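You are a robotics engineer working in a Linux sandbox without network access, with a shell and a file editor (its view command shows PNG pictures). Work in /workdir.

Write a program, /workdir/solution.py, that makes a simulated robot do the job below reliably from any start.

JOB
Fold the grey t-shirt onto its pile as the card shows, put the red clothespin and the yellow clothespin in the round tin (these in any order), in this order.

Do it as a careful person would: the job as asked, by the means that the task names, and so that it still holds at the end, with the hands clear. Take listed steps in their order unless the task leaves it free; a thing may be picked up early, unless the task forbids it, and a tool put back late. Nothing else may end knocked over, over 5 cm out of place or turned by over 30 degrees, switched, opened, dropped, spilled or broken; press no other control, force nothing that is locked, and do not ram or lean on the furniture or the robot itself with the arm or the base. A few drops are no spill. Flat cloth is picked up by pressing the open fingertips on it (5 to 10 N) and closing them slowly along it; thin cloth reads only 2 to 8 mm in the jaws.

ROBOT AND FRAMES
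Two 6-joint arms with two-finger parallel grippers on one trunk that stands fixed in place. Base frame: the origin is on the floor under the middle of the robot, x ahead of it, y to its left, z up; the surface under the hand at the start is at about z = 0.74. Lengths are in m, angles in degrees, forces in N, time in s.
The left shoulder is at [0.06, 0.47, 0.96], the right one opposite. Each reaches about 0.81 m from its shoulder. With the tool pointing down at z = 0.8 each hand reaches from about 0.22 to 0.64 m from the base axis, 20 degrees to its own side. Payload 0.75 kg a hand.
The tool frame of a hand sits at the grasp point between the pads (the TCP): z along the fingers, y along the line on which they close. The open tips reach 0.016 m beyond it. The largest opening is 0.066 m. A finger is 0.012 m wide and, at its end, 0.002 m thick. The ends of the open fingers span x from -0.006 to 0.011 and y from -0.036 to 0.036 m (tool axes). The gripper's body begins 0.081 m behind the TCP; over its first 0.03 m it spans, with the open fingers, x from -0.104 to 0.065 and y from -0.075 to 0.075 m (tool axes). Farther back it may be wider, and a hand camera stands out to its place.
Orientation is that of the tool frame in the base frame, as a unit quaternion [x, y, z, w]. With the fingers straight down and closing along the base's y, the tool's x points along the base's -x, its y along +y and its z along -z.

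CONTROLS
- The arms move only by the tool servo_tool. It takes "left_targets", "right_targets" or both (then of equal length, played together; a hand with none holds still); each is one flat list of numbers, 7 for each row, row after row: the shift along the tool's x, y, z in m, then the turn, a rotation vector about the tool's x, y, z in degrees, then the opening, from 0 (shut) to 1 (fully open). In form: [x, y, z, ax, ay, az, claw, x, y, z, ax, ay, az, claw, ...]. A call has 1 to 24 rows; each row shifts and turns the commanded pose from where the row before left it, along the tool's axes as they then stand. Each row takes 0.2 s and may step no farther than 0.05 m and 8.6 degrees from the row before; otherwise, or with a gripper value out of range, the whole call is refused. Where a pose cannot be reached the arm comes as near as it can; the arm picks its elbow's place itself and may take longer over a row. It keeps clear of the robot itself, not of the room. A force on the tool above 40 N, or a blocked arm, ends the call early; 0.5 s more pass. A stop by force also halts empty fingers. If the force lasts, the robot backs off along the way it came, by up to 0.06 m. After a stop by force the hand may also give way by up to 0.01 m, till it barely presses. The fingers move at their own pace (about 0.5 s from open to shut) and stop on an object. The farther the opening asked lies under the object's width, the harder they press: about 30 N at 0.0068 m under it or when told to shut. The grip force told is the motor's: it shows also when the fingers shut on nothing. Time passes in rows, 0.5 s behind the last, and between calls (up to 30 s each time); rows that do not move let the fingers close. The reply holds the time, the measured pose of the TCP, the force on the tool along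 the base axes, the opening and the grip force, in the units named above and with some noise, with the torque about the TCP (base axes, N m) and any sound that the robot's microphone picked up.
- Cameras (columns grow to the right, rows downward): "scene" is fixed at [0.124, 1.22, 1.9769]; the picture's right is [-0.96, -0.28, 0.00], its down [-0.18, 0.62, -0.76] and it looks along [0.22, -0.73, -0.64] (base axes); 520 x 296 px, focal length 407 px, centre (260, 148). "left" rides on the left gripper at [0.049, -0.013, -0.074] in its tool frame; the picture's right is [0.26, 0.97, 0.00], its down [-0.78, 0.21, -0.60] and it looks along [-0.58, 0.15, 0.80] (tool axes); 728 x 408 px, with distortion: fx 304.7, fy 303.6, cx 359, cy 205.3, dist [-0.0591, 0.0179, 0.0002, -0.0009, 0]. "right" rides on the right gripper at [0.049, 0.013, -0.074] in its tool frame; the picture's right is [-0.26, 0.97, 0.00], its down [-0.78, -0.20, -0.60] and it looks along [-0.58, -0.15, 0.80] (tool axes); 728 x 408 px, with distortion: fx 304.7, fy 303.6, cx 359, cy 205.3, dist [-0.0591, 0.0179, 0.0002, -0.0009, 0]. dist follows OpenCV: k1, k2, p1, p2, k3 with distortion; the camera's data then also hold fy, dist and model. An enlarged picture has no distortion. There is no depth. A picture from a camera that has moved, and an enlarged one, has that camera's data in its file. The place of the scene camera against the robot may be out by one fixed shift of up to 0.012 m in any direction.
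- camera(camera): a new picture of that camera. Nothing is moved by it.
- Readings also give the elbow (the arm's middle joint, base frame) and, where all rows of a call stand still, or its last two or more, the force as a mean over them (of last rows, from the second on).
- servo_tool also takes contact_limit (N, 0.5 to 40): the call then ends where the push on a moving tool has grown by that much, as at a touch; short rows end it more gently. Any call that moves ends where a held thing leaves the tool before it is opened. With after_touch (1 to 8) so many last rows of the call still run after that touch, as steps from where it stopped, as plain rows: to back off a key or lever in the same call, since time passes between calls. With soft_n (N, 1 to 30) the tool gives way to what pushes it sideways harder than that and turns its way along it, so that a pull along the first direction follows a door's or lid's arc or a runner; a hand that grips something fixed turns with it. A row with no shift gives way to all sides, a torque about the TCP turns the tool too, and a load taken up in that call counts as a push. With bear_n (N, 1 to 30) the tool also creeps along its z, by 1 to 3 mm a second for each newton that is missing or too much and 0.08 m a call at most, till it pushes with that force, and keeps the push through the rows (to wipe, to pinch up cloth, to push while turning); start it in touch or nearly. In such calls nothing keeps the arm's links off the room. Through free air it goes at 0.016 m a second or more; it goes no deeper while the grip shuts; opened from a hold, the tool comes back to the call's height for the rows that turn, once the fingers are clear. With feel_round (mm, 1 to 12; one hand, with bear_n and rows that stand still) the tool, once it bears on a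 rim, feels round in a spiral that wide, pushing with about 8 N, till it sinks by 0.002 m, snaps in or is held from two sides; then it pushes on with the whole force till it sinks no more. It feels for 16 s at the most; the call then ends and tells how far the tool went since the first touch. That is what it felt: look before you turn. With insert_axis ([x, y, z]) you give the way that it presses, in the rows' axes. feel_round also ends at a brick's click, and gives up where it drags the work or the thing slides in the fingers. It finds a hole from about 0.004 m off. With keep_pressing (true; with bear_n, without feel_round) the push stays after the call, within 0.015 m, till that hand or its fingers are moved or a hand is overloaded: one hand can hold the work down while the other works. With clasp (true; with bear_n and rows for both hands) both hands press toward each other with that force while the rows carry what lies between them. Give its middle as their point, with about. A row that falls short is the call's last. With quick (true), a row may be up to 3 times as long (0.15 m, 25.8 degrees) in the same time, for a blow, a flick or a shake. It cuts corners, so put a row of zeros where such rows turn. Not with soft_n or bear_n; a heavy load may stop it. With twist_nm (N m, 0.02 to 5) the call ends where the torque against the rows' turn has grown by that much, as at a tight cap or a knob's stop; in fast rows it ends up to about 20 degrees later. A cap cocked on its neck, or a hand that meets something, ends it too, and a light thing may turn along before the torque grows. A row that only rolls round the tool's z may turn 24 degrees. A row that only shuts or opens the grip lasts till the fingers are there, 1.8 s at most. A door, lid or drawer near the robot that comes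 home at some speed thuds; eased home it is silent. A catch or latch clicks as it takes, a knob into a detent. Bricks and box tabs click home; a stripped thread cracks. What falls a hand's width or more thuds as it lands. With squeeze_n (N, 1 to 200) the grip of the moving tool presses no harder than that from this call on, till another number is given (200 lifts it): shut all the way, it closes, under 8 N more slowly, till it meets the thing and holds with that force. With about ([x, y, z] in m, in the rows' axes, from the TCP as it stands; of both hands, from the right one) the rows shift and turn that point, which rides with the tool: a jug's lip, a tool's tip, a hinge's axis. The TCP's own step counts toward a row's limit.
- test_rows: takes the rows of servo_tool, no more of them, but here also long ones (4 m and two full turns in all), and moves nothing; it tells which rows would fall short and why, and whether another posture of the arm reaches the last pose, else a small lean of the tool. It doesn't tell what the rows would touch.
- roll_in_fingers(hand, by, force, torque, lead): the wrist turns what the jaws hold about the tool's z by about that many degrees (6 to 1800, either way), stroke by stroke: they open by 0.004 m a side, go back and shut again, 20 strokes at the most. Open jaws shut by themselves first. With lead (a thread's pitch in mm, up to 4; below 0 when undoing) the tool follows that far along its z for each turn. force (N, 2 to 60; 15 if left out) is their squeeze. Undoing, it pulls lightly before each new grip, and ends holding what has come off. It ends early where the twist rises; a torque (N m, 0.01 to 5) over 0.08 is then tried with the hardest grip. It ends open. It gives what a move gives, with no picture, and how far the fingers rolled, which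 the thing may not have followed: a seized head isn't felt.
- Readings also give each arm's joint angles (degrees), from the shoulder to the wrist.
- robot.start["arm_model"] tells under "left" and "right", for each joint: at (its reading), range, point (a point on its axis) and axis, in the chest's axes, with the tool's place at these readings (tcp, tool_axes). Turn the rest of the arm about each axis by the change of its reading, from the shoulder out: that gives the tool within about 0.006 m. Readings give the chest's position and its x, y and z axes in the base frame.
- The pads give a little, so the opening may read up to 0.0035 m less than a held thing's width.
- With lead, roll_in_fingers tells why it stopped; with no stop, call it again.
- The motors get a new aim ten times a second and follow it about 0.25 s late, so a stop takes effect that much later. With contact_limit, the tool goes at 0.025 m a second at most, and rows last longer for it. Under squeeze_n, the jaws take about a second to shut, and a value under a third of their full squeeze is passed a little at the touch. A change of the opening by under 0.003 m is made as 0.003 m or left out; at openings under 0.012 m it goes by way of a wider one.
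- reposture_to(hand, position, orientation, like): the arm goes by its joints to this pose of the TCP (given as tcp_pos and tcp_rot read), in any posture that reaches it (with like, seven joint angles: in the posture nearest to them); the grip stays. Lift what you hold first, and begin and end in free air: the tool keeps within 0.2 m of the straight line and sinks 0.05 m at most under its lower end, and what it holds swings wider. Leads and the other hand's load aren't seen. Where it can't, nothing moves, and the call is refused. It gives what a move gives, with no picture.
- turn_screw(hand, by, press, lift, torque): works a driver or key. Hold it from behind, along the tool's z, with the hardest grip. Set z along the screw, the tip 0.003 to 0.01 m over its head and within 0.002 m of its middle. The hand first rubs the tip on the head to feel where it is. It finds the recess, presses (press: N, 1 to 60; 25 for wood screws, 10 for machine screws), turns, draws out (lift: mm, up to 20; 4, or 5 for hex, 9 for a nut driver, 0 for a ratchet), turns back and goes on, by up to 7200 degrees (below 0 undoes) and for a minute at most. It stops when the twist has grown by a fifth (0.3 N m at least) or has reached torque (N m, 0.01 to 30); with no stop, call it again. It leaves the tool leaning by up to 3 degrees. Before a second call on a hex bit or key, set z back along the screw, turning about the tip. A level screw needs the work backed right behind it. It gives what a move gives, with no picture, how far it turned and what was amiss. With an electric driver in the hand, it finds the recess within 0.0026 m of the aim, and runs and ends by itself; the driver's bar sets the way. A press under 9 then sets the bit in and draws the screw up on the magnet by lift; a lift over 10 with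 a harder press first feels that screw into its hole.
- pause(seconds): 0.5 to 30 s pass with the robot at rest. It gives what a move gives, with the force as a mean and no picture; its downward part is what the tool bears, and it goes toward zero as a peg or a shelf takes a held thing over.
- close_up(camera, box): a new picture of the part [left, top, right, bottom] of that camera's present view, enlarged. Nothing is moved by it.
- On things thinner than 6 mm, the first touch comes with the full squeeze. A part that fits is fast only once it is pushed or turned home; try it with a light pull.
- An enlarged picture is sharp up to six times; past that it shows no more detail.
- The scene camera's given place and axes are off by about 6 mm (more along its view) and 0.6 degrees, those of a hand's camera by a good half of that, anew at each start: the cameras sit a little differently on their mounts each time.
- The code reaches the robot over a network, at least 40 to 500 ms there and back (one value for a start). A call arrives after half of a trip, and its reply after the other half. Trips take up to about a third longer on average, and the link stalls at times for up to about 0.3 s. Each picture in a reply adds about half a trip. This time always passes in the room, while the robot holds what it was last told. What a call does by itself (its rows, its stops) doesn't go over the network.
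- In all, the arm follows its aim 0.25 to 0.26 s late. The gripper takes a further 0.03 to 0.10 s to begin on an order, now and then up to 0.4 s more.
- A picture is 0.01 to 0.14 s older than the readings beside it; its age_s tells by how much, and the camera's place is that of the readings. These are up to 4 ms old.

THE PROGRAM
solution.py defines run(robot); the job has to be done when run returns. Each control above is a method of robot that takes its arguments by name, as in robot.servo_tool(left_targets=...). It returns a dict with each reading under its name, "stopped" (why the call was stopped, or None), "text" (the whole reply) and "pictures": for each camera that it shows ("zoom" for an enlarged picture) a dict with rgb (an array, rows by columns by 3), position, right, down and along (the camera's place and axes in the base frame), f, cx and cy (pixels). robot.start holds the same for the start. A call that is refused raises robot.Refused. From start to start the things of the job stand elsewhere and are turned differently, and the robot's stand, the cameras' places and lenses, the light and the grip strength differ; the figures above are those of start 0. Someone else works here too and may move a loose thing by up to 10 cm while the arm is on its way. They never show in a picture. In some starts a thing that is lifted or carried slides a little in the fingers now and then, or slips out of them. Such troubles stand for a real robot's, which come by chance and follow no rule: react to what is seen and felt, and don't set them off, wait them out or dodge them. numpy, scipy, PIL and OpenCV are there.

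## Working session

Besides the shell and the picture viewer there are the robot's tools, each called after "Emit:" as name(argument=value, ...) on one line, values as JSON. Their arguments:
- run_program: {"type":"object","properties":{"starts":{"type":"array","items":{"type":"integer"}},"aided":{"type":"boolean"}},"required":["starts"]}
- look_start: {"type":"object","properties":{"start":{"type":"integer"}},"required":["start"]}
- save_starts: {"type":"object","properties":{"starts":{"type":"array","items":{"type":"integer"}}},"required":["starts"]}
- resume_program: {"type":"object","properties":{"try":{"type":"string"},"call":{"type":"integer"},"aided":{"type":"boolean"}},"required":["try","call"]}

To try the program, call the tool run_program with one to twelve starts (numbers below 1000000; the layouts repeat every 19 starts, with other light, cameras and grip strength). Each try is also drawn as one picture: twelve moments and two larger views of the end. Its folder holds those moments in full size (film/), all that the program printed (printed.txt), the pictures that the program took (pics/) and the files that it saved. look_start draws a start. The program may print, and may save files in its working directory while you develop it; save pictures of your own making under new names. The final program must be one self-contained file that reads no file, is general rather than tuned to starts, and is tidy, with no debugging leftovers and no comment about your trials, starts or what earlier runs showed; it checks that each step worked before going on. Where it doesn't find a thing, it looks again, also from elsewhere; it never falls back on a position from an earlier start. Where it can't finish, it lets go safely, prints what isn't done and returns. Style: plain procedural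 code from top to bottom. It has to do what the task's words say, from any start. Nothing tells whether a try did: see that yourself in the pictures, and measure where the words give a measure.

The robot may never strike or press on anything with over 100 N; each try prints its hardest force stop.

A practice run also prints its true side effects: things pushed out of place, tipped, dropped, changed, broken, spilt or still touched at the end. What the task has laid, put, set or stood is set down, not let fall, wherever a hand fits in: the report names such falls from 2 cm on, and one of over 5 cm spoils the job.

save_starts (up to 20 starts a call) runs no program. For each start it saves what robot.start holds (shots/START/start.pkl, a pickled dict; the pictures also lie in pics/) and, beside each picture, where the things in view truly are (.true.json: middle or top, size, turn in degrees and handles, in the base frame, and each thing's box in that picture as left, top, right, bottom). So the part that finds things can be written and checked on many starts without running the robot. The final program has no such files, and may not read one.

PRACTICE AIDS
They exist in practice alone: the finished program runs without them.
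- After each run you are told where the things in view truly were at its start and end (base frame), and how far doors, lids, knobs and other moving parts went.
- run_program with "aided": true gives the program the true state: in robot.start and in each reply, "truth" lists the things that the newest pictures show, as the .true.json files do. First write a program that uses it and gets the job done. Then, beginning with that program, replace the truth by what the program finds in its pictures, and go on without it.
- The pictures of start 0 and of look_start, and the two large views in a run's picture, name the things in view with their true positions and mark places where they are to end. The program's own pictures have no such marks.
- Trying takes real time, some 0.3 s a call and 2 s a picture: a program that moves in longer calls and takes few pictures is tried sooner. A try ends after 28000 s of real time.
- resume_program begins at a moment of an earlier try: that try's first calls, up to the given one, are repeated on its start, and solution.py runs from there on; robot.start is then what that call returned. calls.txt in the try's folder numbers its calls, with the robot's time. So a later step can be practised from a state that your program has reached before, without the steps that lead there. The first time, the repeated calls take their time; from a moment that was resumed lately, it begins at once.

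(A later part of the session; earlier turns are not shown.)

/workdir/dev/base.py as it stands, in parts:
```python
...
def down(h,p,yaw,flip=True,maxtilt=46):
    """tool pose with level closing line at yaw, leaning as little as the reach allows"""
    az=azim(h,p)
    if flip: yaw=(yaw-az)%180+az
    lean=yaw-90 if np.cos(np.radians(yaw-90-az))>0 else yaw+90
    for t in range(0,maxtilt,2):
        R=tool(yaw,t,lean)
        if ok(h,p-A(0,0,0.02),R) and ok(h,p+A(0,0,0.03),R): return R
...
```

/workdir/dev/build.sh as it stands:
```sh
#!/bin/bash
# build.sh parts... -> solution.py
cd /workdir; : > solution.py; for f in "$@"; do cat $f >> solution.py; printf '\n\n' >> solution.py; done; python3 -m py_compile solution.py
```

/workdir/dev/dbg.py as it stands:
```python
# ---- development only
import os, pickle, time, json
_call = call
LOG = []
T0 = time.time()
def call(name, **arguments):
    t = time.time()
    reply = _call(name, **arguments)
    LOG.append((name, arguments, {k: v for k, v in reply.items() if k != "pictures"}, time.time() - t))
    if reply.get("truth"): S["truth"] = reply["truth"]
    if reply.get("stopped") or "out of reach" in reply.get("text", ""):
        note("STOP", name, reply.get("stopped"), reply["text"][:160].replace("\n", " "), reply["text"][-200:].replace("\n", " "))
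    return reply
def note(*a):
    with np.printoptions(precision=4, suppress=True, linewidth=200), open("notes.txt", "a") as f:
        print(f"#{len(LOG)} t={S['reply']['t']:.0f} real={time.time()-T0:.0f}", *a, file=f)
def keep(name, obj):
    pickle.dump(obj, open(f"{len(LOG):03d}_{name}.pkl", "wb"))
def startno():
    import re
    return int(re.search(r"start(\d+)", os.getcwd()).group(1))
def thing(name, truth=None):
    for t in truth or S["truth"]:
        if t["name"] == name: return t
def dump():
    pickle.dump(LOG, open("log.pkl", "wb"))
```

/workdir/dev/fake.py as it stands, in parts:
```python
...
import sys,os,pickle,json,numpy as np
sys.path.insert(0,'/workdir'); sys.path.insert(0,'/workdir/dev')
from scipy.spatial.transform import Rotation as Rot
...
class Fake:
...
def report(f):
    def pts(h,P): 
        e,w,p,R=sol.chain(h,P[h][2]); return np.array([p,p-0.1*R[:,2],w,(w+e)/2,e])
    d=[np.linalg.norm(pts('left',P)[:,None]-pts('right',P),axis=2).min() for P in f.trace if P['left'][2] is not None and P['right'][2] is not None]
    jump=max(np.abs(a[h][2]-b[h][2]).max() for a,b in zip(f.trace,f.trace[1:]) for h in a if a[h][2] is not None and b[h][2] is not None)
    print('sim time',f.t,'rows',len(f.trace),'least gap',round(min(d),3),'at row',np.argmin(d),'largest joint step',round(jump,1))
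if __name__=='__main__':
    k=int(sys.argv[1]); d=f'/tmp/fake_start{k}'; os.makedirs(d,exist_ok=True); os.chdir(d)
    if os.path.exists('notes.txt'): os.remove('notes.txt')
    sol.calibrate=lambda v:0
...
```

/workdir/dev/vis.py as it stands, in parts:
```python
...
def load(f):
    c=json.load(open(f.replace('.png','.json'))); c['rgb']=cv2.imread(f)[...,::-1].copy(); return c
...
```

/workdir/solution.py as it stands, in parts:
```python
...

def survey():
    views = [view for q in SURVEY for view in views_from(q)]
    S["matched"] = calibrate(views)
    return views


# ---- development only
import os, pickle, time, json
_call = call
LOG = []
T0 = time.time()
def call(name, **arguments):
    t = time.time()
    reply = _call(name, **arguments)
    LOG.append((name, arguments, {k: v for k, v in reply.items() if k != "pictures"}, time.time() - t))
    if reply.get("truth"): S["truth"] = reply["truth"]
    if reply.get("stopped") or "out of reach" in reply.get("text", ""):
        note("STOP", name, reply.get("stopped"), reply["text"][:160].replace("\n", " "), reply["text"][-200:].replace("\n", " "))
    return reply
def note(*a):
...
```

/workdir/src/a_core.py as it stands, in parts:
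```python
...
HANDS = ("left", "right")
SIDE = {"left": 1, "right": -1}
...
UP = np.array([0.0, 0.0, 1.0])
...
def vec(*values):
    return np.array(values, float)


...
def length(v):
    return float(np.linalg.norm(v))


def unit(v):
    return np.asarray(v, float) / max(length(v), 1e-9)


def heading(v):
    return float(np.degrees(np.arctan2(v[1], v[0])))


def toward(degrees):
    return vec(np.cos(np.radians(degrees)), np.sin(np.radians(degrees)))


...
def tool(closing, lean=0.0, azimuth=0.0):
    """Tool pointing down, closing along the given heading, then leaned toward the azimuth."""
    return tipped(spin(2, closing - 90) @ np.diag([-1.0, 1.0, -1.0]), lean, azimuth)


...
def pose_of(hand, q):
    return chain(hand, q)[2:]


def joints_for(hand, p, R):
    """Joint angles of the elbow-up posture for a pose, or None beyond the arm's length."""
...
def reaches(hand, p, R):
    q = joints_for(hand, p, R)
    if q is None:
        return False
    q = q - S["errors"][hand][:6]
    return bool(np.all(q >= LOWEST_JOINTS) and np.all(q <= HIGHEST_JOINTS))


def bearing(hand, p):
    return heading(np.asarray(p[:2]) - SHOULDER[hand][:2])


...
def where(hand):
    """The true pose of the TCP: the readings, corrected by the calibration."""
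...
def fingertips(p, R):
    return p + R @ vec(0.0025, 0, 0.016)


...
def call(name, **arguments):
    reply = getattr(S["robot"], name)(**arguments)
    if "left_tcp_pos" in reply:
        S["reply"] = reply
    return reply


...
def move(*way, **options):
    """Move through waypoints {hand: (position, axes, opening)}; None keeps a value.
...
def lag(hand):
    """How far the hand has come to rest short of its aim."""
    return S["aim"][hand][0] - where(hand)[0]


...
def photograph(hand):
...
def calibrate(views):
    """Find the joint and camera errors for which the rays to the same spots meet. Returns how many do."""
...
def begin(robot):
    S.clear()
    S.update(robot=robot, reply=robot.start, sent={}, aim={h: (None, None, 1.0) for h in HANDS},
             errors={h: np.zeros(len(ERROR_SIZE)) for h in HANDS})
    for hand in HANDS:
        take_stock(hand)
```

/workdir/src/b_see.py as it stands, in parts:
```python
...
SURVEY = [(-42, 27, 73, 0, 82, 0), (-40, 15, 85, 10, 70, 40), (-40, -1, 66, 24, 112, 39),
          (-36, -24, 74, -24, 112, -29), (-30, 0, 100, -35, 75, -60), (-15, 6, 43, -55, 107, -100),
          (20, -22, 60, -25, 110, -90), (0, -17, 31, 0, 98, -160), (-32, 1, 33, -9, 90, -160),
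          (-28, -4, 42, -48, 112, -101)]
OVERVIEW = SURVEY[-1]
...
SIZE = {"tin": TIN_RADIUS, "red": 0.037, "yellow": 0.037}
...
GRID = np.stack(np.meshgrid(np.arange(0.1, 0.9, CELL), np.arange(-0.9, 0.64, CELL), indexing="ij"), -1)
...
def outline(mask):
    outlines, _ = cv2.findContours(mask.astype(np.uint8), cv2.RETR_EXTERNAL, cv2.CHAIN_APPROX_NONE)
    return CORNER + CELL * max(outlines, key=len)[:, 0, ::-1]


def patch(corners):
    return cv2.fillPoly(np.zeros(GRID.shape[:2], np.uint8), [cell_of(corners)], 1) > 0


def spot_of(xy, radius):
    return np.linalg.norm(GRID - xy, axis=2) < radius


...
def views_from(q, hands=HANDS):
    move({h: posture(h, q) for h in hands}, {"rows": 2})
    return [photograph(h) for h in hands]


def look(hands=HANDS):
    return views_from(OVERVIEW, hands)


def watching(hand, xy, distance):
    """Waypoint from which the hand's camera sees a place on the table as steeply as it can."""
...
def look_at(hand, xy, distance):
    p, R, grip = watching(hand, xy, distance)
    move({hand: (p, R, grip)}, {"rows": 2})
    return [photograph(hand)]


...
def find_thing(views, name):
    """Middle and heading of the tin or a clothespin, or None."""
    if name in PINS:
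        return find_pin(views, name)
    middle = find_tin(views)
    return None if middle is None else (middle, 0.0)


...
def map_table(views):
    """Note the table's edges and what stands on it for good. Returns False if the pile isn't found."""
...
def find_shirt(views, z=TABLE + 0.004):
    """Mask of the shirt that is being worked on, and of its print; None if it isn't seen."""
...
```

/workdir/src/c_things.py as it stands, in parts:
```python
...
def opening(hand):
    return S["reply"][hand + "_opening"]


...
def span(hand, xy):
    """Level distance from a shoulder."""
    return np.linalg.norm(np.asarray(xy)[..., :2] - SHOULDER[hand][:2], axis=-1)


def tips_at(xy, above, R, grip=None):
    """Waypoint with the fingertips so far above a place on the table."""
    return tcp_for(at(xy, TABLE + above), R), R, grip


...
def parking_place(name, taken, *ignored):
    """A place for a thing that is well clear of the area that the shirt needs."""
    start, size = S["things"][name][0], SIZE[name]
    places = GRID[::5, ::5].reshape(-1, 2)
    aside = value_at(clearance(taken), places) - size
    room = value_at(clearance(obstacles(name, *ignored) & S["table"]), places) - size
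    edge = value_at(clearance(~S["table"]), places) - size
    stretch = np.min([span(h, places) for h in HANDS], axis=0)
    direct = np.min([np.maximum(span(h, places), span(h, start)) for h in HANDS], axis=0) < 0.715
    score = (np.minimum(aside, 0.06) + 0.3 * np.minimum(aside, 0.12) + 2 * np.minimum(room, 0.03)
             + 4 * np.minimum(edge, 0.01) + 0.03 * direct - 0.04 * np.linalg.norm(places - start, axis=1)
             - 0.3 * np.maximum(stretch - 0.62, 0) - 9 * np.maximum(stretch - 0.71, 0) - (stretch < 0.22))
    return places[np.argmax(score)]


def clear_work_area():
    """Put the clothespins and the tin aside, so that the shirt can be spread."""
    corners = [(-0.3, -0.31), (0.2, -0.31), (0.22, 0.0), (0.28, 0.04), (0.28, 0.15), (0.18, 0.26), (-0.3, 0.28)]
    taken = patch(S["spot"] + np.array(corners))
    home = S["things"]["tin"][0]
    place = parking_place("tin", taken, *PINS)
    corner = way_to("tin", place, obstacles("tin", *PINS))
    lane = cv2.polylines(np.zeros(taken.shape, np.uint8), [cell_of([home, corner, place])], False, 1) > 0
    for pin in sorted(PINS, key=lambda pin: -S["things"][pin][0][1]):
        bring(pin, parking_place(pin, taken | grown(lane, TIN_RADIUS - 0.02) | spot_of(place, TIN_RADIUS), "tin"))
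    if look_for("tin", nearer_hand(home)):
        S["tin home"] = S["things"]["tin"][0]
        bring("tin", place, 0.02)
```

View /workdir/v/a.png

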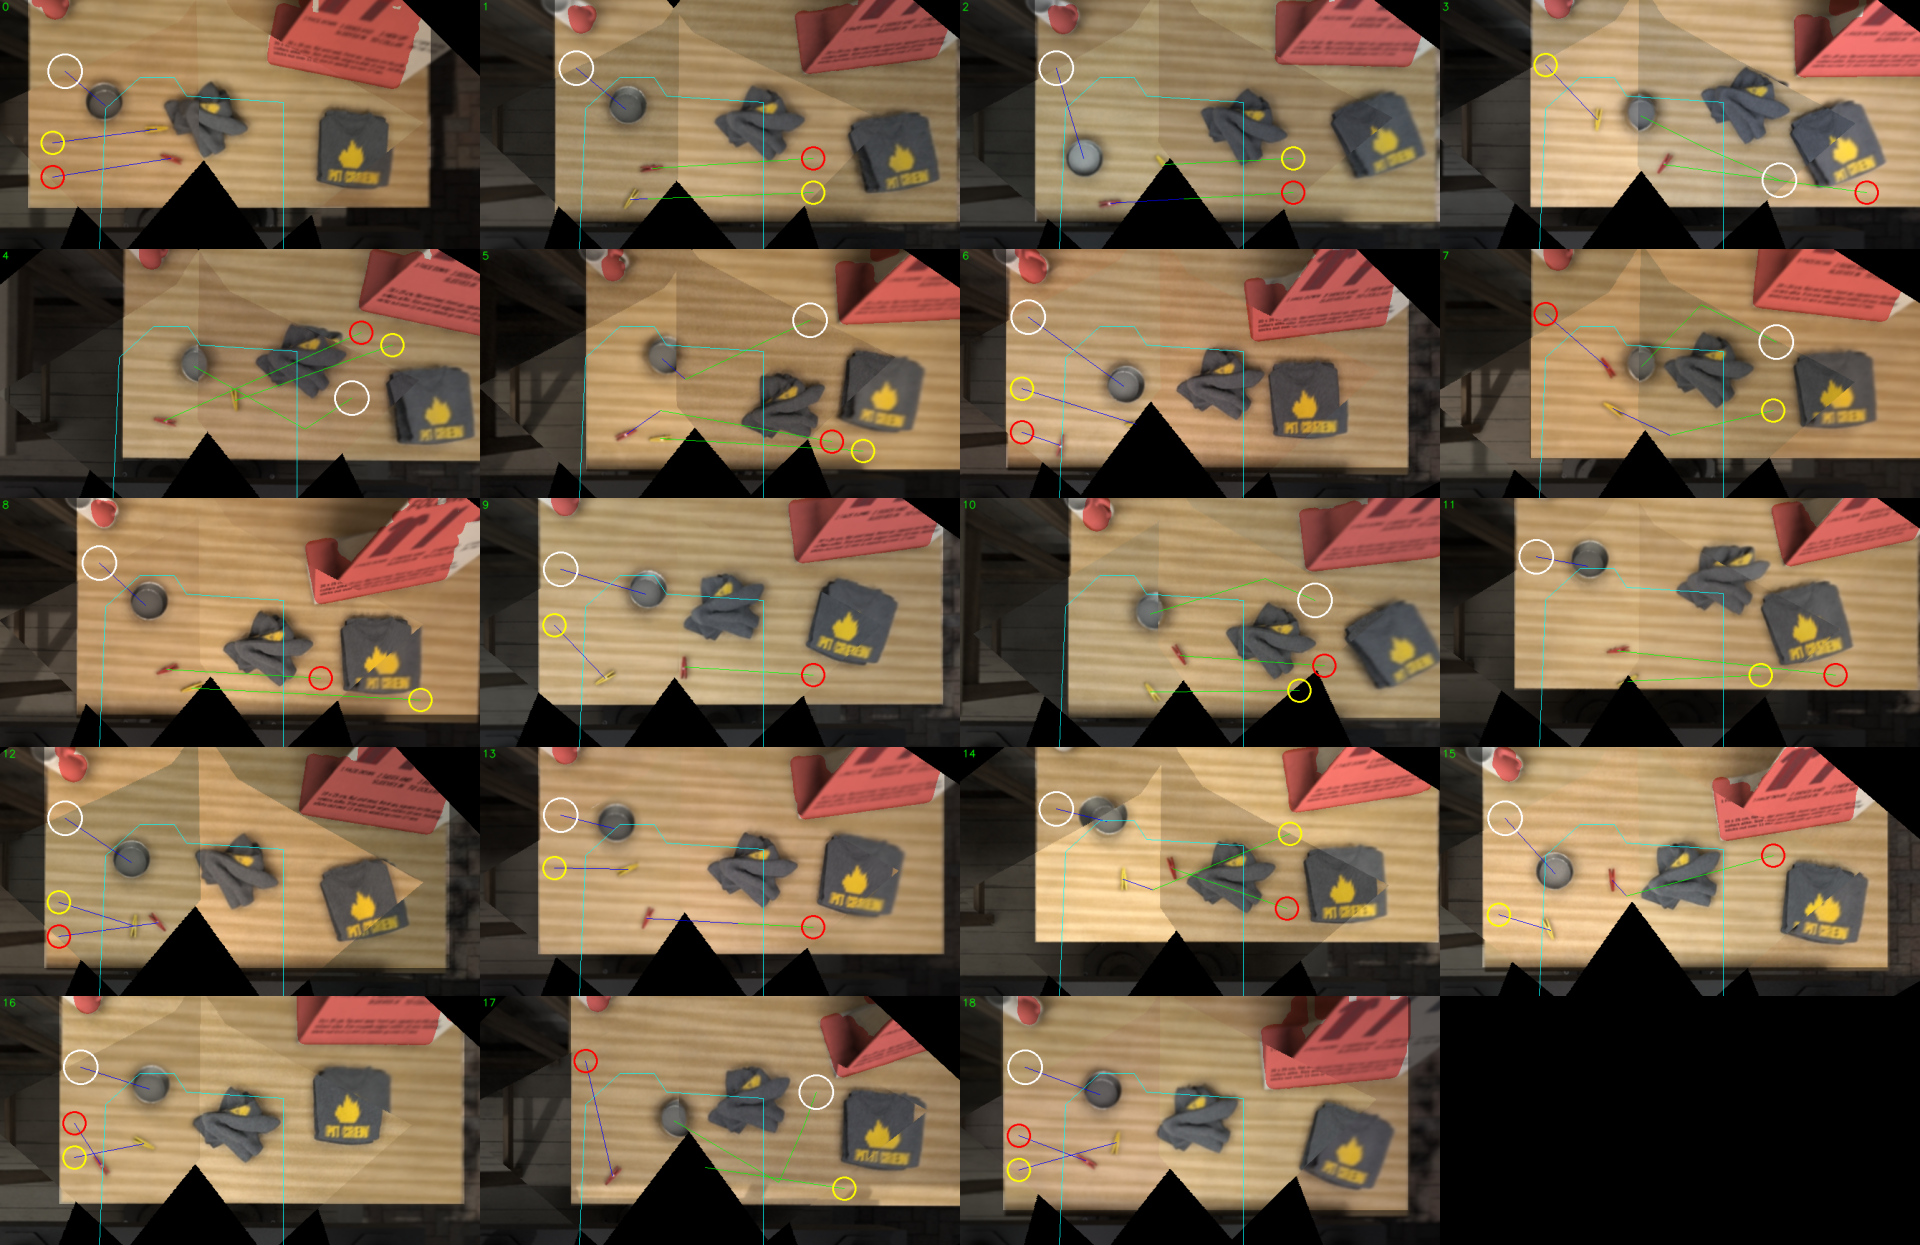

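```bash
cd /workdir; python3 - <<'E'
s=open('src/c_things.py').read()
s=s.replace('''    taken = patch(S["spot"] + np.array(corners))
''','''    taken = patch(S["spot"] + np.array(corners)) | S["pile"]["mask"]
''')
s=s.replace('''np.minimum(aside, 0.06) + 0.3 * np.minimum(aside, 0.12)''','''np.minimum(aside, 0.05) + 0.25 * np.minimum(aside, 0.1)''')
s=s.replace('''+ 0.03 * direct - 0.04''','''+ 0.02 * direct + 0.015 * (places[:, 1] > 0.1) - 0.04''')
open('src/c_things.py','w').write(s)
s=open('src/b_see.py').read()
s+='''

def survey():
    """Look all round, calibrate arms and cameras, and find everything. Returns what is missing."""
    views = []
    for postures in (SURVEY, SURVEY[-2::-1]):
        views += [view for q in postures for view in views_from(q)]
        calibrate(views[-2 * len(SURVEY):])
        missing = ["pile"]
        if map_table(views):
            found = {name: find_thing(views[4:], name) for name in SIZE}
            S["things"] = {name: place for name, place in found.items() if place is not None}
            heap = find_shirt(views[-4:])
            S["heap"] = heap and heap["mask"]
            missing = [name for name in SIZE if found[name] is None] + ["shirt"] * (heap is None)
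        if not missing:
            break
    return missing
'''
open('src/b_see.py','w').write(s)
E
cat > src/d_cloth.py <<'E'
# ---------------------------------------------------------------- handling cloth

JOINT_STIFFNESS = vec(150, 150, 150, 50, 50, 50)


def pinch_axes(hand, xy, closing, slack):
    """Tool axes for a pinch: the closing line level and near a heading, the tool as upright as can be."""
    choices = []
    outward = xy + 0.008 * toward(bearing(hand, xy))
    for off, flip in itertools.product(range(-slack, slack + 1, 10), (0, 180)):
        turn = closing + off + flip
        for lean in sorted(range(-27, 46, 3), key=abs):
            R = tool(turn, lean, turn - 90)
            p = tips_at(outward, 0.0, R)[0]
            if reaches(hand, p, R):
                choices.append((abs(lean) + 0.3 * abs(off) + 0.12 * abs(joints_for(hand, p, R)[5]), R))
                break
    return min(choices, key=lambda choice: choice[0])[1] if choices else None


def pressing(hand, p, R, force):
    """The change of aim that makes the soft arm press its fingertips straight down."""
    q, step = joints_for(hand, p, R), 0.01
    slope = np.array([fingertips(*pose_of(hand, q + e)) - fingertips(p, R) for e in step * np.eye(6)]) / np.radians(step)
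    give = slope.T @ (slope[:, 2] / JOINT_STIFFNESS)
    return -give / give[2] * np.clip(force * give[2], 0.002 * force, 0.004 * force)


def holds(hand):
    return opening(hand) > 0.0012


def pinch(grips, width=0.55, force=5.0, thickness=0.0):
    """Press open fingertips on the cloth at {hand: (place, heading, slack)}, shut them slowly, lift a little."""
    axes = {h: pinch_axes(h, *grip) for h, grip in grips.items()}
    if any(R is None for R in axes.values()):
        return False

    def level(above, **pace):
        return dict({h: tips_at(grips[h][0], thickness + above, axes[h], width) for h in grips}, **pace)

    move(level(0.12), level(0.04), level(0.022))
    press = {}
    for h in grips:
        p = level(0.0)[h][0]
        press[h] = p + np.clip(lag(h), -0.012, 0.012) + pressing(h, p, axes[h], force), None, None
        S["closing"][h] = heading(axes[h][:2, 1])
    move(dict(press, rows=3), {"rows": 1}, dict({h: (None, None, 0.0) for h in grips}, rows=5), {"rows": 1},
         dict({h: (level(0.035)[h][0], None, None) for h in grips}, rows=2))
    return all(holds(h) for h in grips)


def held_at(hand, xy, above):
    return tips_at(xy, above, tool(S["closing"][hand]))


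def let_go(hands, above=0.1):
    """Open the fingers and take them up out of the cloth."""
    move(dict({h: (None, None, 0.45) for h in hands}, rows=2),
         dict({h: (S["aim"][h][0] - 0.03 * S["aim"][h][1][:, 2], None, None) for h in hands}, rows=2),
         {h: (S["aim"][h][0] - 0.03 * S["aim"][h][1][:, 2] + above * UP, None, None) for h in hands})


def corner_of(mask, direction, inset):
    """A place just inside the point of the outline that lies farthest toward a heading, and the way inward."""
    points = outline(mask)
    extent = points @ toward(direction)
    tip = points[np.argmax(extent)]
    inward = unit(GRID[mask & spot_of(tip, 0.05)].mean(0) - tip)
    return tip + inset * inward, heading(inward)


def lay(middle, width, depth, end, end_above):
    """Hang the shirt, so deep, between both hands and draw it toward the robot onto the table."""
    def line(x, above):
        return {h: held_at(h, (x, middle + SIDE[h] * width / 2), above) for h in HANDS}

    return move(line(end + depth + 0.01, depth + 0.03), {"rows": 3}) and all(holds(h) for h in HANDS) \
        and move(dict(line(end, end_above), step=0.04))
E
cat > dev/exp2.py <<'E'
def tr(tag=""):
    t = thing("grey t-shirt") if S.get("truth") else None
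    if t and "own_corners" in t: note(tag, "hemA hemB slvB slvA", np.array(t["own_corners"]).tolist(), "neck", t.get("neck"), "open", t.get("lies_open"), "top", t.get("top_z"))
def snap(tag):
    call("camera", camera="scene"); tr(tag)
def seen(views, tag):
    keep(tag, (views, {k: v for k, v in S.items() if k not in ("robot", "reply")}))
    tr(tag)
    return find_shirt(views)
_pinch = pinch
def pinch(grips, **k):
    n = len(LOG); t = time.time()
    ok = _pinch(grips, **k)
    note("pinch", ok, k, "real", round(time.time() - t), [(h, g[0], round(S["closing"].get(h, 0)), "lean", round(np.degrees(np.arccos(-where(h)[1][2, 2]))), "op", opening(h), "tips", fingertips(*where(h))) for h, g in grips.items()])
    return ok
def unfold(k):
    xc, yc = S["spot"]; near = S["near"]; S["closing"] = {}
    W = (0.55, 0.4)[k // 2 % 2]; F = (5.0, 3.0)[k // 4 % 2]; slack = (0.0, 0.015, -0.01)[k % 3]
    note("variant", W, F, slack)
    def take(grips):
        for w, f in ((W, F), (0.65, 7.0)):
            if pinch(grips, width=w, force=f): return True
            grips = {h: g for h, g in grips.items() if not holds(h)}
        raise RuntimeError("pinch")
    shirt = seen(look(), "heap")
    g, inward = corner_of(shirt["mask"], 85, 0.022)
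    if span("left", g) > 0.68:
        take({"right": (g, inward + 90, 90)})
        move({"right": held_at("right", (0.42, 0.04), 0.06), "left": (vec(0.3, 0.4, 1.1), tool(60), 0.6)}, {"right": held_at("right", (0.41, 0.07), 0.015)})
        let_go(["right"])
        p, R, grip = watching("left", (0.42, 0.05), 0.4)
        move({"right": (vec(0.3, -0.35, 1.05), tool(120), 0.6), "left": (p, R, grip)}, {"rows": 2})
        shirt = seen([photograph("left")], "dragged")
        g, inward = corner_of(shirt["mask"], 100, 0.022)
    else:
        move({"right": (vec(0.3, -0.35, 1.05), tool(120), 0.6)})
    take({"left": (g, inward + 90, 90)})
    move({"left": held_at("left", (0.42, -0.05), 0.59)}, {"rows": 3})
    snap("hang")
    move({"left": held_at("left", (0.40, 0.33), 0.30), "right": watching("right", (0.42, 0.04), 0.42), "step": 0.04}, {"rows": 2})
    shirt = seen([photograph("right")], "tail")
    g, inward = corner_of(shirt["mask"], -90, 0.022)
    take({"right": (g, inward + 90, 90)})
    yd = yc - 0.03
    lay(yd, 0.55, 0.36, near - 0.02, 0.08)
    snap("diag laid")
    move({h: held_at(h, (near + 0.04, yd + SIDE[h] * 0.27), 0.015) for h in HANDS})
    let_go(["left"])
    shirt = seen(views_from(OVERVIEW, ["left"]), "diag")
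    shirt = seen(look_at("left", (near + 0.26, yd), 0.45), "diag2")
    g, inward = corner_of(shirt["mask"], 25, 0.022)
    take({"left": (g, inward + 90, 90)})
    line = g - fingertips(*where("right"))[:2]
    note("hold", length(line), heading(line))
    for h in HANDS: S["closing"][h] += 90 - heading(line) if h == "left" else 0
    lay(yc, length(line) + slack, 0.43, near - 0.01, 0.07)
    snap("lay1 laid")
    move({h: held_at(h, (near + 0.04, yc + SIDE[h] * length(line) / 2), 0.012) for h in HANDS})
    let_go(HANDS)
    shirt = seen(look(), "lay1")
    a, ia = corner_of(shirt["mask"] & (GRID[..., 0] > near + 0.15), 65, 0.022)
    b, ib = corner_of(shirt["mask"] & (GRID[..., 0] > near + 0.15), -50, 0.025)
    c = heading(a - b) + (90, 0)[k % 2]
    take({"left": (a, c, 20), "right": (b, c, 20)})
    note("hold", length(a - b), heading(a - b))
    for h in HANDS: S["closing"][h] += 90 - heading(a - b)
    lay(yc, length(a - b) + slack, 0.43, near - 0.01, 0.07)
    snap("lay2 laid")
    move({h: held_at(h, (near + 0.04, yc + SIDE[h] * length(a - b) / 2), 0.012) for h in HANDS})
    let_go(HANDS)
    shirt = seen(look(), "lay2")
def run(robot):
    begin(robot)
    try:
        note("missing", survey(), S["things"], S["near"], S["left"], S["spot"])
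        clear_work_area()
        note("parked", S["things"])
        unfold(startno())
    except Exception:
        import traceback
        note(traceback.format_exc()); print("EXC")
    finally:
        dump()
E
cat > dev/fake2.py <<'E'
"""dry run with real survey data and scripted perception"""
import sys; sys.path.insert(0,'/workdir/dev')
from fake import *
import glob
k=int(sys.argv[1]); d=f'/tmp/fake_start{k}'; os.makedirs(d,exist_ok=True); os.chdir(d)
if os.path.exists('notes.txt'): os.remove('notes.txt')
V,E=pickle.load(open(glob.glob(f'/workdir/runs/00[56]_start{k%19}/027_survey.pkl')[0],'rb'))
S=sol.S
def survey():
    for q in sol.SURVEY: sol.views_from(q)
    S['errors']=E; sol.map_table(V); S['things']={n:sol.find_thing(V[4:],n) for n in sol.SIZE}; S['heap']=sol.find_shirt(V[-2:])['mask']
    S['errors']={h:np.zeros(12) for h in E}; return []
sol.survey=survey
sol.find_thing0=sol.find_thing
def ft(views,n): return sol.find_thing0(views,n) if len(views)>4 else S['things'][n]
sol.find_thing=ft
sol.opening=lambda h:0.01
sol.keep=lambda *a:None
exec(open(sys.argv[2]).read())
f=Fake(k); sol.run(f); report(f); print(open('notes.txt').read() if len(sys.argv)>3 else ''.join(l for l in open('notes.txt') if not l.startswith('#') or 'Trace' in l))
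E
cat > dev/fk2.py <<'E'
def seen(views,tag):
    n=S['near']; xc,yc=S['spot']
    P={'dragged':[(0.41,0.09),(0.55,-0.2),(0.35,-0.2)],'tail':[(0.42,0.04),(0.5,0.3),(0.35,0.3)],
       'diag':[(n+.02,.28),(n+.33,.03),(n+.33,-.1),(n+.02,-.28)]}
    P['diag2']=P['diag']; P['lay1']=P['lay2']=[(n,yc+.24),(n+.3,yc+.23),(n+.39,yc+.14),(n+.29,yc+.05),(n+.29,yc-.24),(n,yc-.24)]
    return {'mask':S['heap'] if tag=='heap' else sol.patch(np.array(P[tag]))}
sol.seen=seen
E
dev/build.sh src/a_core.py src/b_see.py src/c_things.py src/d_cloth.py dev/dbg.py dev/exp2.py; python3 dev/fake2.py 4 /workdir/dev/fk2.py v; for k in 0 11 7; do python3 dev/fake2.py $k /workdir/dev/fk2.py; done
```

```text
sim time 238.9999999999999 rows 867 least gap 0.278 at row 114 largest joint step 26.8
#30 t=27 real=4 missing [] {'tin': (array([0.521, 0.015]), 0.0), 'red': (array([0.3464, 0.1147]), -101.91001573650996), 'yellow': (array([ 0.4122, -0.1169]), 7.414960928297091)} 0.2180000000000001 0.246000000000001 [ 0.37  -0.004]
#75 t=128 real=5 parked {'tin': (array([ 0.38, -0.46]), 0.0), 'red': (array([ 0.61, -0.52]), -101.91001573650996), 'yellow': (array([ 0.7 , -0.44]), -7.585039071702909)}
#75 t=128 real=5 variant 0.55 3.0 0.015
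#80 t=140 real=5 pinch True {'width': 0.55, 'force': 3.0} real 0 [('right', array([ 0.5363, -0.2073]), 165, 'lean', 0, 'op', 0.01, 'tips', array([ 0.5363, -0.2073,  0.775 ]))]
#86 t=155 real=5 pinch True {'width': 0.55, 'force': 3.0} real 0 [('left', array([0.4127, 0.0682]), 7, 'lean', 0, 'op', 0.01, 'tips', array([0.4127, 0.0682, 0.775 ]))]
#88 t=159 real=5 hang hemA hemB slvB slvA [[0.497, -0.352, 0.746], [0.524, -0.305, 0.742], [0.562, -0.363, 0.741], [0.552, -0.183, 0.747]] neck [0.593, -0.291, 0.742] open 0.2 top 0.82
#92 t=168 real=5 pinch True {'width': 0.55, 'force': 3.0} real 0 [('right', array([0.4204, 0.062 ]), 169, 'lean', 18, 'op', 0.01, 'tips', array([0.4204, 0.062 , 0.775 ]))]
#95 t=175 real=5 diag laid hemA hemB slvB slvA [[0.497, -0.352, 0.746], [0.524, -0.305, 0.742], [0.562, -0.363, 0.741], [0.552, -0.183, 0.747]] neck [0.593, -0.291, 0.742] open 0.2 top 0.82
#104 t=195 real=5 pinch True {'width': 0.55, 'force': 3.0} real 0 [('left', array([0.5282, 0.0204]), 46, 'lean', 18, 'op', 0.01, 'tips', array([0.5282, 0.0204, 0.775 ]))]
#104 t=195 real=5 hold 0.42217778811829826 50.20351310192035
#107 t=203 real=5 lay1 laid hemA hemB slvB slvA [[0.497, -0.352, 0.746], [0.524, -0.305, 0.742], [0.562, -0.363, 0.741], [0.552, -0.183, 0.747]] neck [0.593, -0.291, 0.742] open 0.2 top 0.82
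#115 t=222 real=5 pinch True {'width': 0.55, 'force': 3.0} real 0 [('left', array([0.5091, 0.2059]), -3, 'lean', 0, 'op', 0.01, 'tips', array([0.5091, 0.2059, 0.775 ])), ('right', array([ 0.4903, -0.2264]), 177, 'lean', 0, 'op', 0.01, 'tips', array([ 0.4903, -0.2264,  0.775 ]))]
#115 t=222 real=5 hold 0.43267020804363104 87.49881972524969
#118 t=229 real=5 lay2 laid hemA hemB slvB slvA [[0.497, -0.352, 0.746], [0.524, -0.305, 0.742], [0.562, -0.363, 0.741], [0.552, -0.183, 0.747]] neck [0.593, -0.291, 0.742] open 0.2 top 0.82

EXC
sim time 166.39999999999995 rows 592 least gap 0.276 at row 0 largest joint step 25.5
#97 t=166 real=5 Traceback (most recent call last):
  File "/workdir/solution.py", line 971, in run
    unfold(startno())
    ~~~~~~^^^^^^^^^^^
  File "/workdir/solution.py", line 957, in unfold
    take({"left": (a, c, 20), "right": (b, c, 20)})
    ~~~~^^^^^^^^^^^^^^^^^^^^^^^^^^^^^^^^^^^^^^^^^^^
  File "/workdir/solution.py", line 915, in take
    if pinch(grips, width=w, force=f): return True
       ~~~~~^^^^^^^^^^^^^^^^^^^^^^^^^
  File "/workdir/solution.py", line 907, in pinch
    note("pinch", ok, k, "real", round(time.time() - t), [(h, g[0], round(S["closing"].get(h, 0)), "lean", round(np.degrees(np.arccos(-where(h)[1][2, 2]))), "op", opening(h), "tips", fingertips(*where(h))) for h, g in grips.items()])
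                                                                                                           ~~~~~^^^^^^^^^^^^^^^^^^^^^^^^^^^^^^^^^^^^^^^^^^^
ValueError: cannot convert float NaN to integer


sim time 206.99999999999994 rows 751 least gap 0.265 at row 193 largest joint step 25.1

EXC
sim time 135.79999999999998 rows 475 least gap 0.28 at row 0 largest joint step 25.0
#82 t=136 real=5 Traceback (most recent call last):
  File "/workdir/solution.py", line 971, in run
    unfold(startno())
    ~~~~~~^^^^^^^^^^^
  File "/workdir/solution.py", line 930, in unfold
    take({"left": (g, inward + 90, 90)})
    ~~~~^^^^^^^^^^^^^^^^^^^^^^^^^^^^^^^^
  File "/workdir/solution.py", line 915, in take
    if pinch(grips, width=w, force=f): return True
       ~~~~~^^^^^^^^^^^^^^^^^^^^^^^^^
  File "/workdir/solution.py", line 907, in pinch
    note("pinch", ok, k, "real", round(time.time() - t), [(h, g[0], round(S["closing"].get(h, 0)), "lean", round(np.degrees(np.arccos(-where(h)[1][2, 2]))), "op", opening(h), "tips", fingertips(*where(h))) for h, g in grips.items()])
                                                                                                           ~~~~~^^^^^^^^^^^^^^^^^^^^^^^^^^^^^^^^^^^^^^^^^^^
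ValueError: cannot convert float NaN to integer

/workdir/solution.py:907: RuntimeWarning: invalid value encountered in arccos
  note("pinch", ok, k, "real", round(time.time() - t), [(h, g[0], round(S["closing"].get(h, 0)), "lean", round(np.degrees(np.arccos(-where(h)[1][2, 2]))), "op", opening(h), "tips", fingertips(*where(h))) for h, g in grips.items()])
/workdir/solution.py:907: RuntimeWarning: invalid value encountered in arccos
  note("pinch", ok, k, "real", round(time.time() - t), [(h, g[0], round(S["closing"].get(h, 0)), "lean", round(np.degrees(np.arccos(-where(h)[1][2, 2]))), "op", opening(h), "tips", fingertips(*where(h))) for h, g in grips.items()])
```

```bash
cd /workdir; sed -i 's/np.arccos(-where(h)\[1\]\[2, 2\])/np.arccos(min(1, -where(h)[1][2, 2]))/' dev/exp2.py
sed -i 's/| S\["pile"\]\["mask"\]$/| S["pile"]["mask"] | S["tall"]/' src/c_things.py; grep -n 'taken = ' src/c_things.py
dev/build.sh src/a_core.py src/b_see.py src/c_things.py src/d_cloth.py dev/dbg.py dev/exp2.py; for k in 0 7 5; do python3 dev/fake2.py $k /workdir/dev/fk2.py; done
```

```text
184:    taken = patch(S["spot"] + np.array(corners)) | S["pile"]["mask"] | S["tall"]
sim time 183.59999999999994 rows 654 least gap 0.276 at row 0 largest joint step 25.5

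sim time 231.59999999999985 rows 822 least gap 0.28 at row 0 largest joint step 26.0

sim time 254.59999999999988 rows 905 least gap 0.264 at row 115 largest joint step 27.3
```

Emit:
run_program(starts=[0,1,2,3,4,5,6,7,10,11], aided=true)

```text
start 0: the program ran to its end; ended at 215 s after 107 calls; force stops 0; side effects: none; picture: runs/007_start0/film.png
truly, at the start (base frame, m): grey t-shirt middle [0.518, -0.031, 0.766], its own corners (two of the hem, then the upper outer ends) [[0.459, -0.032, 0.746], [0.501, 0.002, 0.742], [0.515, -0.066, 0.741], [0.571, 0.105, 0.747]], the middle of its top edge [0.57, -0.011, 0.742], 20% lying open; red clothespin middle [0.389, 0.09, 0.745], turned 71.0 degrees; tin top [0.56, 0.301, 0.744], turned -118.0 degrees; yellow clothespin middle [0.484, 0.137, 0.745], turned -85.0 degrees; round tin middle [0.56, 0.301, 0.765], turned -118.0 degrees
truly, at the end (base frame, m): grey t-shirt middle [0.489, 0.0, 0.753], its own corners (two of the hem, then the upper outer ends) [[0.598, 0.152, 0.742], [0.614, 0.038, 0.744], [0.581, -0.113, 0.771], [0.295, 0.144, 0.753]], the middle of its top edge [0.356, -0.044, 0.762], 57% lying open; red clothespin middle [0.341, 0.45, 0.745], turned 71.0 degrees; tin top [0.653, 0.419, 0.744], turned -118.0 degrees; yellow clothespin middle [0.449, 0.449, 0.745], turned -85.0 degrees

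start 1: the program ran to its end; ended at 193 s after 99 calls; force stops 0; side effects: wt tee is still touched; picture: runs/007_start1/film.png
truly, at the start (base frame, m): grey t-shirt middle [0.507, -0.268, 0.766], its own corners (two of the hem, then the upper outer ends) [[0.451, -0.288, 0.746], [0.48, -0.243, 0.742], [0.515, -0.303, 0.741], [0.515, -0.123, 0.747]], the middle of its top edge [0.55, -0.233, 0.742], 21% lying open; red clothespin middle [0.358, 0.089, 0.745], turned -84.0 degrees; tin top [0.548, 0.172, 0.744], turned -76.0 degrees; yellow clothespin middle [0.259, 0.157, 0.745], turned 145.0 degrees; round tin middle [0.548, 0.172, 0.765], turned -76.0 degrees
truly, at the end (base frame, m): grey t-shirt middle [0.228, -0.085, 0.758], its own corners (two of the hem, then the upper outer ends) [[0.314, -0.053, 0.742], [0.193, -0.284, 0.742], [0.381, -0.19, 0.742], [0.206, 0.119, 0.748]], the middle of its top edge [0.254, 0.052, 0.748], 33% lying open; tin top [0.669, 0.327, 0.744], turned -78.0 degrees
EXC

start 2: the program ran to its end; ended at 301 s after 156 calls; force stops 0; side effects: none; picture: runs/007_start2/film.png
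truly, at the start (base frame, m): grey t-shirt middle [0.495, -0.274, 0.766], its own corners (two of the hem, then the upper outer ends) [[0.436, -0.276, 0.746], [0.477, -0.242, 0.742], [0.492, -0.309, 0.741], [0.547, -0.138, 0.747]], the middle of its top edge [0.547, -0.253, 0.742], 21% lying open; red clothespin middle [0.245, 0.158, 0.745], turned -81.0 degrees; tin top [0.387, 0.241, 0.744], turned -25.0 degrees; yellow clothespin middle [0.369, -0.013, 0.745], turned 39.0 degrees; round tin middle [0.387, 0.241, 0.765], turned -25.0 degrees
truly, at the end (base frame, m): grey t-shirt middle [0.277, 0.066, 0.755], its own corners (two of the hem, then the upper outer ends) [[0.227, 0.177, 0.763], [0.265, -0.044, 0.769], [0.309, 0.037, 0.761], [0.527, 0.162, 0.751]], the middle of its top edge [0.256, 0.191, 0.742], 32% lying open; red clothespin middle [0.419, 0.072, 0.745], turned -126.0 degrees; tin top [0.673, 0.324, 0.744], turned -26.0 degrees; yellow clothespin middle [0.372, -0.406, 0.745], turned 39.0 degrees
EXC

start 3: the program ran to its end; ended at 253 s after 114 calls; force stops 0; side effects: none; picture: runs/007_start3/film.png
truly, at the start (base frame, m): grey t-shirt middle [0.562, -0.346, 0.766], its own corners (two of the hem, then the upper outer ends) [[0.503, -0.352, 0.746], [0.542, -0.315, 0.742], [0.562, -0.381, 0.741], [0.604, -0.206, 0.747]], the middle of its top edge [0.612, -0.321, 0.742], 20% lying open; red clothespin middle [0.37, -0.082, 0.745], turned 146.0 degrees; tin top [0.524, -0.007, 0.744], turned -113.0 degrees; yellow clothespin middle [0.512, 0.132, 0.745], turned 173.0 degrees; round tin middle [0.524, -0.007, 0.765], turned -113.0 degrees
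truly, at the end (base frame, m): grey t-shirt middle [0.373, 0.076, 0.752], its own corners (two of the hem, then the upper outer ends) [[0.216, -0.068, 0.724], [0.378, -0.03, 0.742], [0.541, 0.135, 0.741], [0.287, 0.148, 0.78]], the middle of its top edge [0.367, 0.117, 0.76], 49% lying open; tin top [0.316, -0.4, 0.744], turned -108.0 degrees; yellow clothespin middle [0.669, 0.296, 0.745], turned -173.0 degrees

start 4: the program ran to its end; ended at 337 s after 160 calls; force stops 0; side effects: none; picture: runs/007_start4/film.png
truly, at the start (base frame, m): grey t-shirt middle [0.553, -0.329, 0.766], its own corners (two of the hem, then the upper outer ends) [[0.497, -0.352, 0.746], [0.524, -0.305, 0.742], [0.562, -0.363, 0.741], [0.552, -0.183, 0.747]], the middle of its top edge [0.593, -0.291, 0.742], 20% lying open; red clothespin middle [0.349, 0.113, 0.745], turned 78.0 degrees; tin top [0.525, 0.018, 0.744], turned -124.0 degrees; yellow clothespin middle [0.42, -0.115, 0.745], turned -172.0 degrees; round tin middle [0.525, 0.018, 0.765], turned -124.0 degrees
truly, at the end (base frame, m): grey t-shirt middle [0.405, 0.017, 0.75], its own corners (two of the hem, then the upper outer ends) [[0.656, 0.0, 0.745], [0.574, -0.081, 0.751], [0.283, -0.138, 0.749], [0.459, 0.188, 0.757]], the middle of its top edge [0.252, 0.116, 0.776], 63% lying open; red clothespin middle [0.589, -0.534, 0.745], turned 76.0 degrees; tin top [0.394, -0.454, 0.744], turned -123.0 degrees

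start 5: the program ran to its end; ended at 324 s after 136 calls; force stops 0; side effects: none; picture: runs/007_start5/film.png
truly, at the start (base frame, m): grey t-shirt middle [0.393, -0.339, 0.766], its own corners (two of the hem, then the upper outer ends) [[0.349, -0.379, 0.746], [0.358, -0.326, 0.742], [0.414, -0.367, 0.741], [0.342, -0.202, 0.747]], the middle of its top edge [0.418, -0.289, 0.742], 20% lying open; red clothespin middle [0.3, 0.171, 0.745], turned -67.0 degrees; tin top [0.541, 0.054, 0.744], turned -85.0 degrees; yellow clothespin middle [0.284, 0.062, 0.745], turned 93.0 degrees; round tin middle [0.541, 0.054, 0.765], turned -85.0 degrees; folded grey t-shirt middle [0.435, -0.629, 0.771], turned -100.0 degrees; folded grey t-shirt middle [0.433, -0.632, 0.75], turned -102.0 degrees
truly, at the end (base frame, m): grey t-shirt middle [0.311, 0.042, 0.756], its own corners (two of the hem, then the upper outer ends) [[0.219, 0.048, 0.743], [0.515, 0.021, 0.747], [0.2, -0.049, 0.77], [0.222, 0.142, 0.763]], the middle of its top edge [0.266, 0.058, 0.761], 30% lying open; red clothespin middle [0.526, -0.424, 0.745], turned -75.0 degrees; tin top [0.672, -0.374, 0.744], turned -93.0 degrees; yellow clothespin middle [0.238, -0.821, 0.745], turned 93.0 degrees

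start 6: the program ran to its end; ended at 238 s after 108 calls; force stops 0; side effects: none; picture: runs/007_start6/film.png
truly, at the start (base frame, m): grey t-shirt middle [0.471, -0.2, 0.766], its own corners (two of the hem, then the upper outer ends) [[0.419, -0.229, 0.746], [0.441, -0.18, 0.742], [0.485, -0.233, 0.741], [0.455, -0.055, 0.747]], the middle of its top edge [0.508, -0.158, 0.742], 20% lying open; red clothespin middle [0.265, 0.316, 0.745], turned -11.0 degrees; tin top [0.456, 0.117, 0.744], turned -61.0 degrees; yellow clothespin middle [0.334, 0.075, 0.745], turned 91.0 degrees; round tin middle [0.456, 0.117, 0.765], turned -61.0 degrees; folded grey t-shirt middle [0.419, -0.459, 0.771], turned -86.0 degrees; folded grey t-shirt middle [0.418, -0.453, 0.75], turned -89.0 degrees
truly, at the end (base frame, m): grey t-shirt middle [0.372, 0.052, 0.749], its own corners (two of the hem, then the upper outer ends) [[0.232, -0.146, 0.743], [0.437, -0.115, 0.761], [0.577, 0.054, 0.741], [0.227, 0.238, 0.755]], the middle of its top edge [0.428, 0.187, 0.742], 67% lying open; red clothespin middle [0.307, 0.439, 0.745], turned -11.0 degrees; tin top [0.636, 0.421, 0.744], turned -65.0 degrees; yellow clothespin middle [0.447, 0.44, 0.745], turned 92.0 degrees

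start 7: the program ran to its end; ended at 262 s after 127 calls; force stops 0; side effects: none; picture: runs/007_start7/film.png
truly, at the start (base frame, m): grey t-shirt middle [0.521, -0.232, 0.766], its own corners (two of the hem, then the upper outer ends) [[0.463, -0.248, 0.746], [0.495, -0.205, 0.742], [0.526, -0.266, 0.741], [0.537, -0.087, 0.747]], the middle of its top edge [0.565, -0.199, 0.742], 21% lying open; red clothespin middle [0.525, 0.098, 0.745], turned 32.0 degrees; tin top [0.527, -0.009, 0.744], turned -79.0 degrees; yellow clothespin middle [0.39, 0.082, 0.745], turned 57.0 degrees; round tin middle [0.527, -0.009, 0.765], turned -79.0 degrees
truly, at the end (base frame, m): grey t-shirt middle [0.384, 0.079, 0.75], its own corners (two of the hem, then the upper outer ends) [[0.284, -0.108, 0.744], [0.439, -0.123, 0.742], [0.587, 0.117, 0.741], [0.281, 0.181, 0.749]], the middle of its top edge [0.377, 0.273, 0.742], 66% lying open; red clothespin middle [0.674, 0.293, 0.745], turned 16.0 degrees; tin top [0.368, -0.391, 0.744], turned -77.0 degrees; yellow clothespin middle [0.596, -0.389, 0.745], turned 70.0 degrees

start 10: the program ran to its end; ended at 240 s after 119 calls; force stops 1, the hardest at 40 N; side effects: wt tee on the floor; picture: runs/007_start10/film.png
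truly, at the start (base frame, m): grey t-shirt middle [0.441, -0.359, 0.766], its own corners (two of the hem, then the upper outer ends) [[0.382, -0.37, 0.746], [0.418, -0.329, 0.742], [0.444, -0.394, 0.741], [0.47, -0.216, 0.747]], the middle of its top edge [0.488, -0.33, 0.742], 20% lying open; red clothespin middle [0.387, -0.061, 0.745], turned -148.0 degrees; tin top [0.518, 0.034, 0.744], turned -67.0 degrees; yellow clothespin middle [0.267, 0.029, 0.745], turned 36.0 degrees; round tin middle [0.518, 0.034, 0.765], turned -67.0 degrees
truly, at the end (base frame, m): grey t-shirt middle [0.268, 0.363, 0.022], its own corners (two of the hem, then the upper outer ends) [[0.156, 0.318, 0.002], [0.258, 0.296, 0.001], [0.279, 0.344, 0.001], [0.166, 0.369, 0.001]], the middle of its top edge [0.282, 0.399, 0.005], 24% lying open; red clothespin middle [0.544, -0.495, 0.745], turned -148.0 degrees; tin top [0.249, -0.342, 0.744], turned -63.0 degrees; yellow clothespin middle [0.656, -0.344, 0.745], turned 172.0 degrees; round tin middle [0.249, -0.342, 0.765], turned -63.0 degrees
EXC

start 11: the program ran to its end; ended at 251 s after 114 calls; force stops 0; side effects: none; picture: runs/007_start11/film.png
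truly, at the start (base frame, m): grey t-shirt middle [0.633, -0.266, 0.766], its own corners (two of the hem, then the upper outer ends) [[0.584, -0.3, 0.746], [0.6, -0.249, 0.742], [0.65, -0.297, 0.741], [0.602, -0.123, 0.747]], the middle of its top edge [0.665, -0.22, 0.742], 20% lying open; red clothespin middle [0.403, 0.067, 0.745], turned 99.0 degrees; yellow clothespin middle [0.305, 0.034, 0.745], turned -60.0 degrees; folded grey t-shirt middle [0.492, -0.518, 0.771], turned -72.0 degrees; folded grey t-shirt middle [0.49, -0.509, 0.75], turned -75.0 degrees; round tin middle [0.675, 0.164, 0.765], turned -56.0 degrees
truly, at the end (base frame, m): grey t-shirt middle [0.435, 0.065, 0.746], its own corners (two of the hem, then the upper outer ends) [[0.314, -0.151, 0.742], [0.488, -0.161, 0.742], [0.67, 0.1, 0.741], [0.324, 0.234, 0.75]], the middle of its top edge [0.461, 0.271, 0.742], 80% lying open; red clothespin middle [0.336, -0.362, 0.745], turned 86.0 degrees; tin top [0.683, 0.334, 0.744], turned -50.0 degrees; yellow clothespin middle [0.331, -0.741, 0.745], turned -60.0 degrees
```

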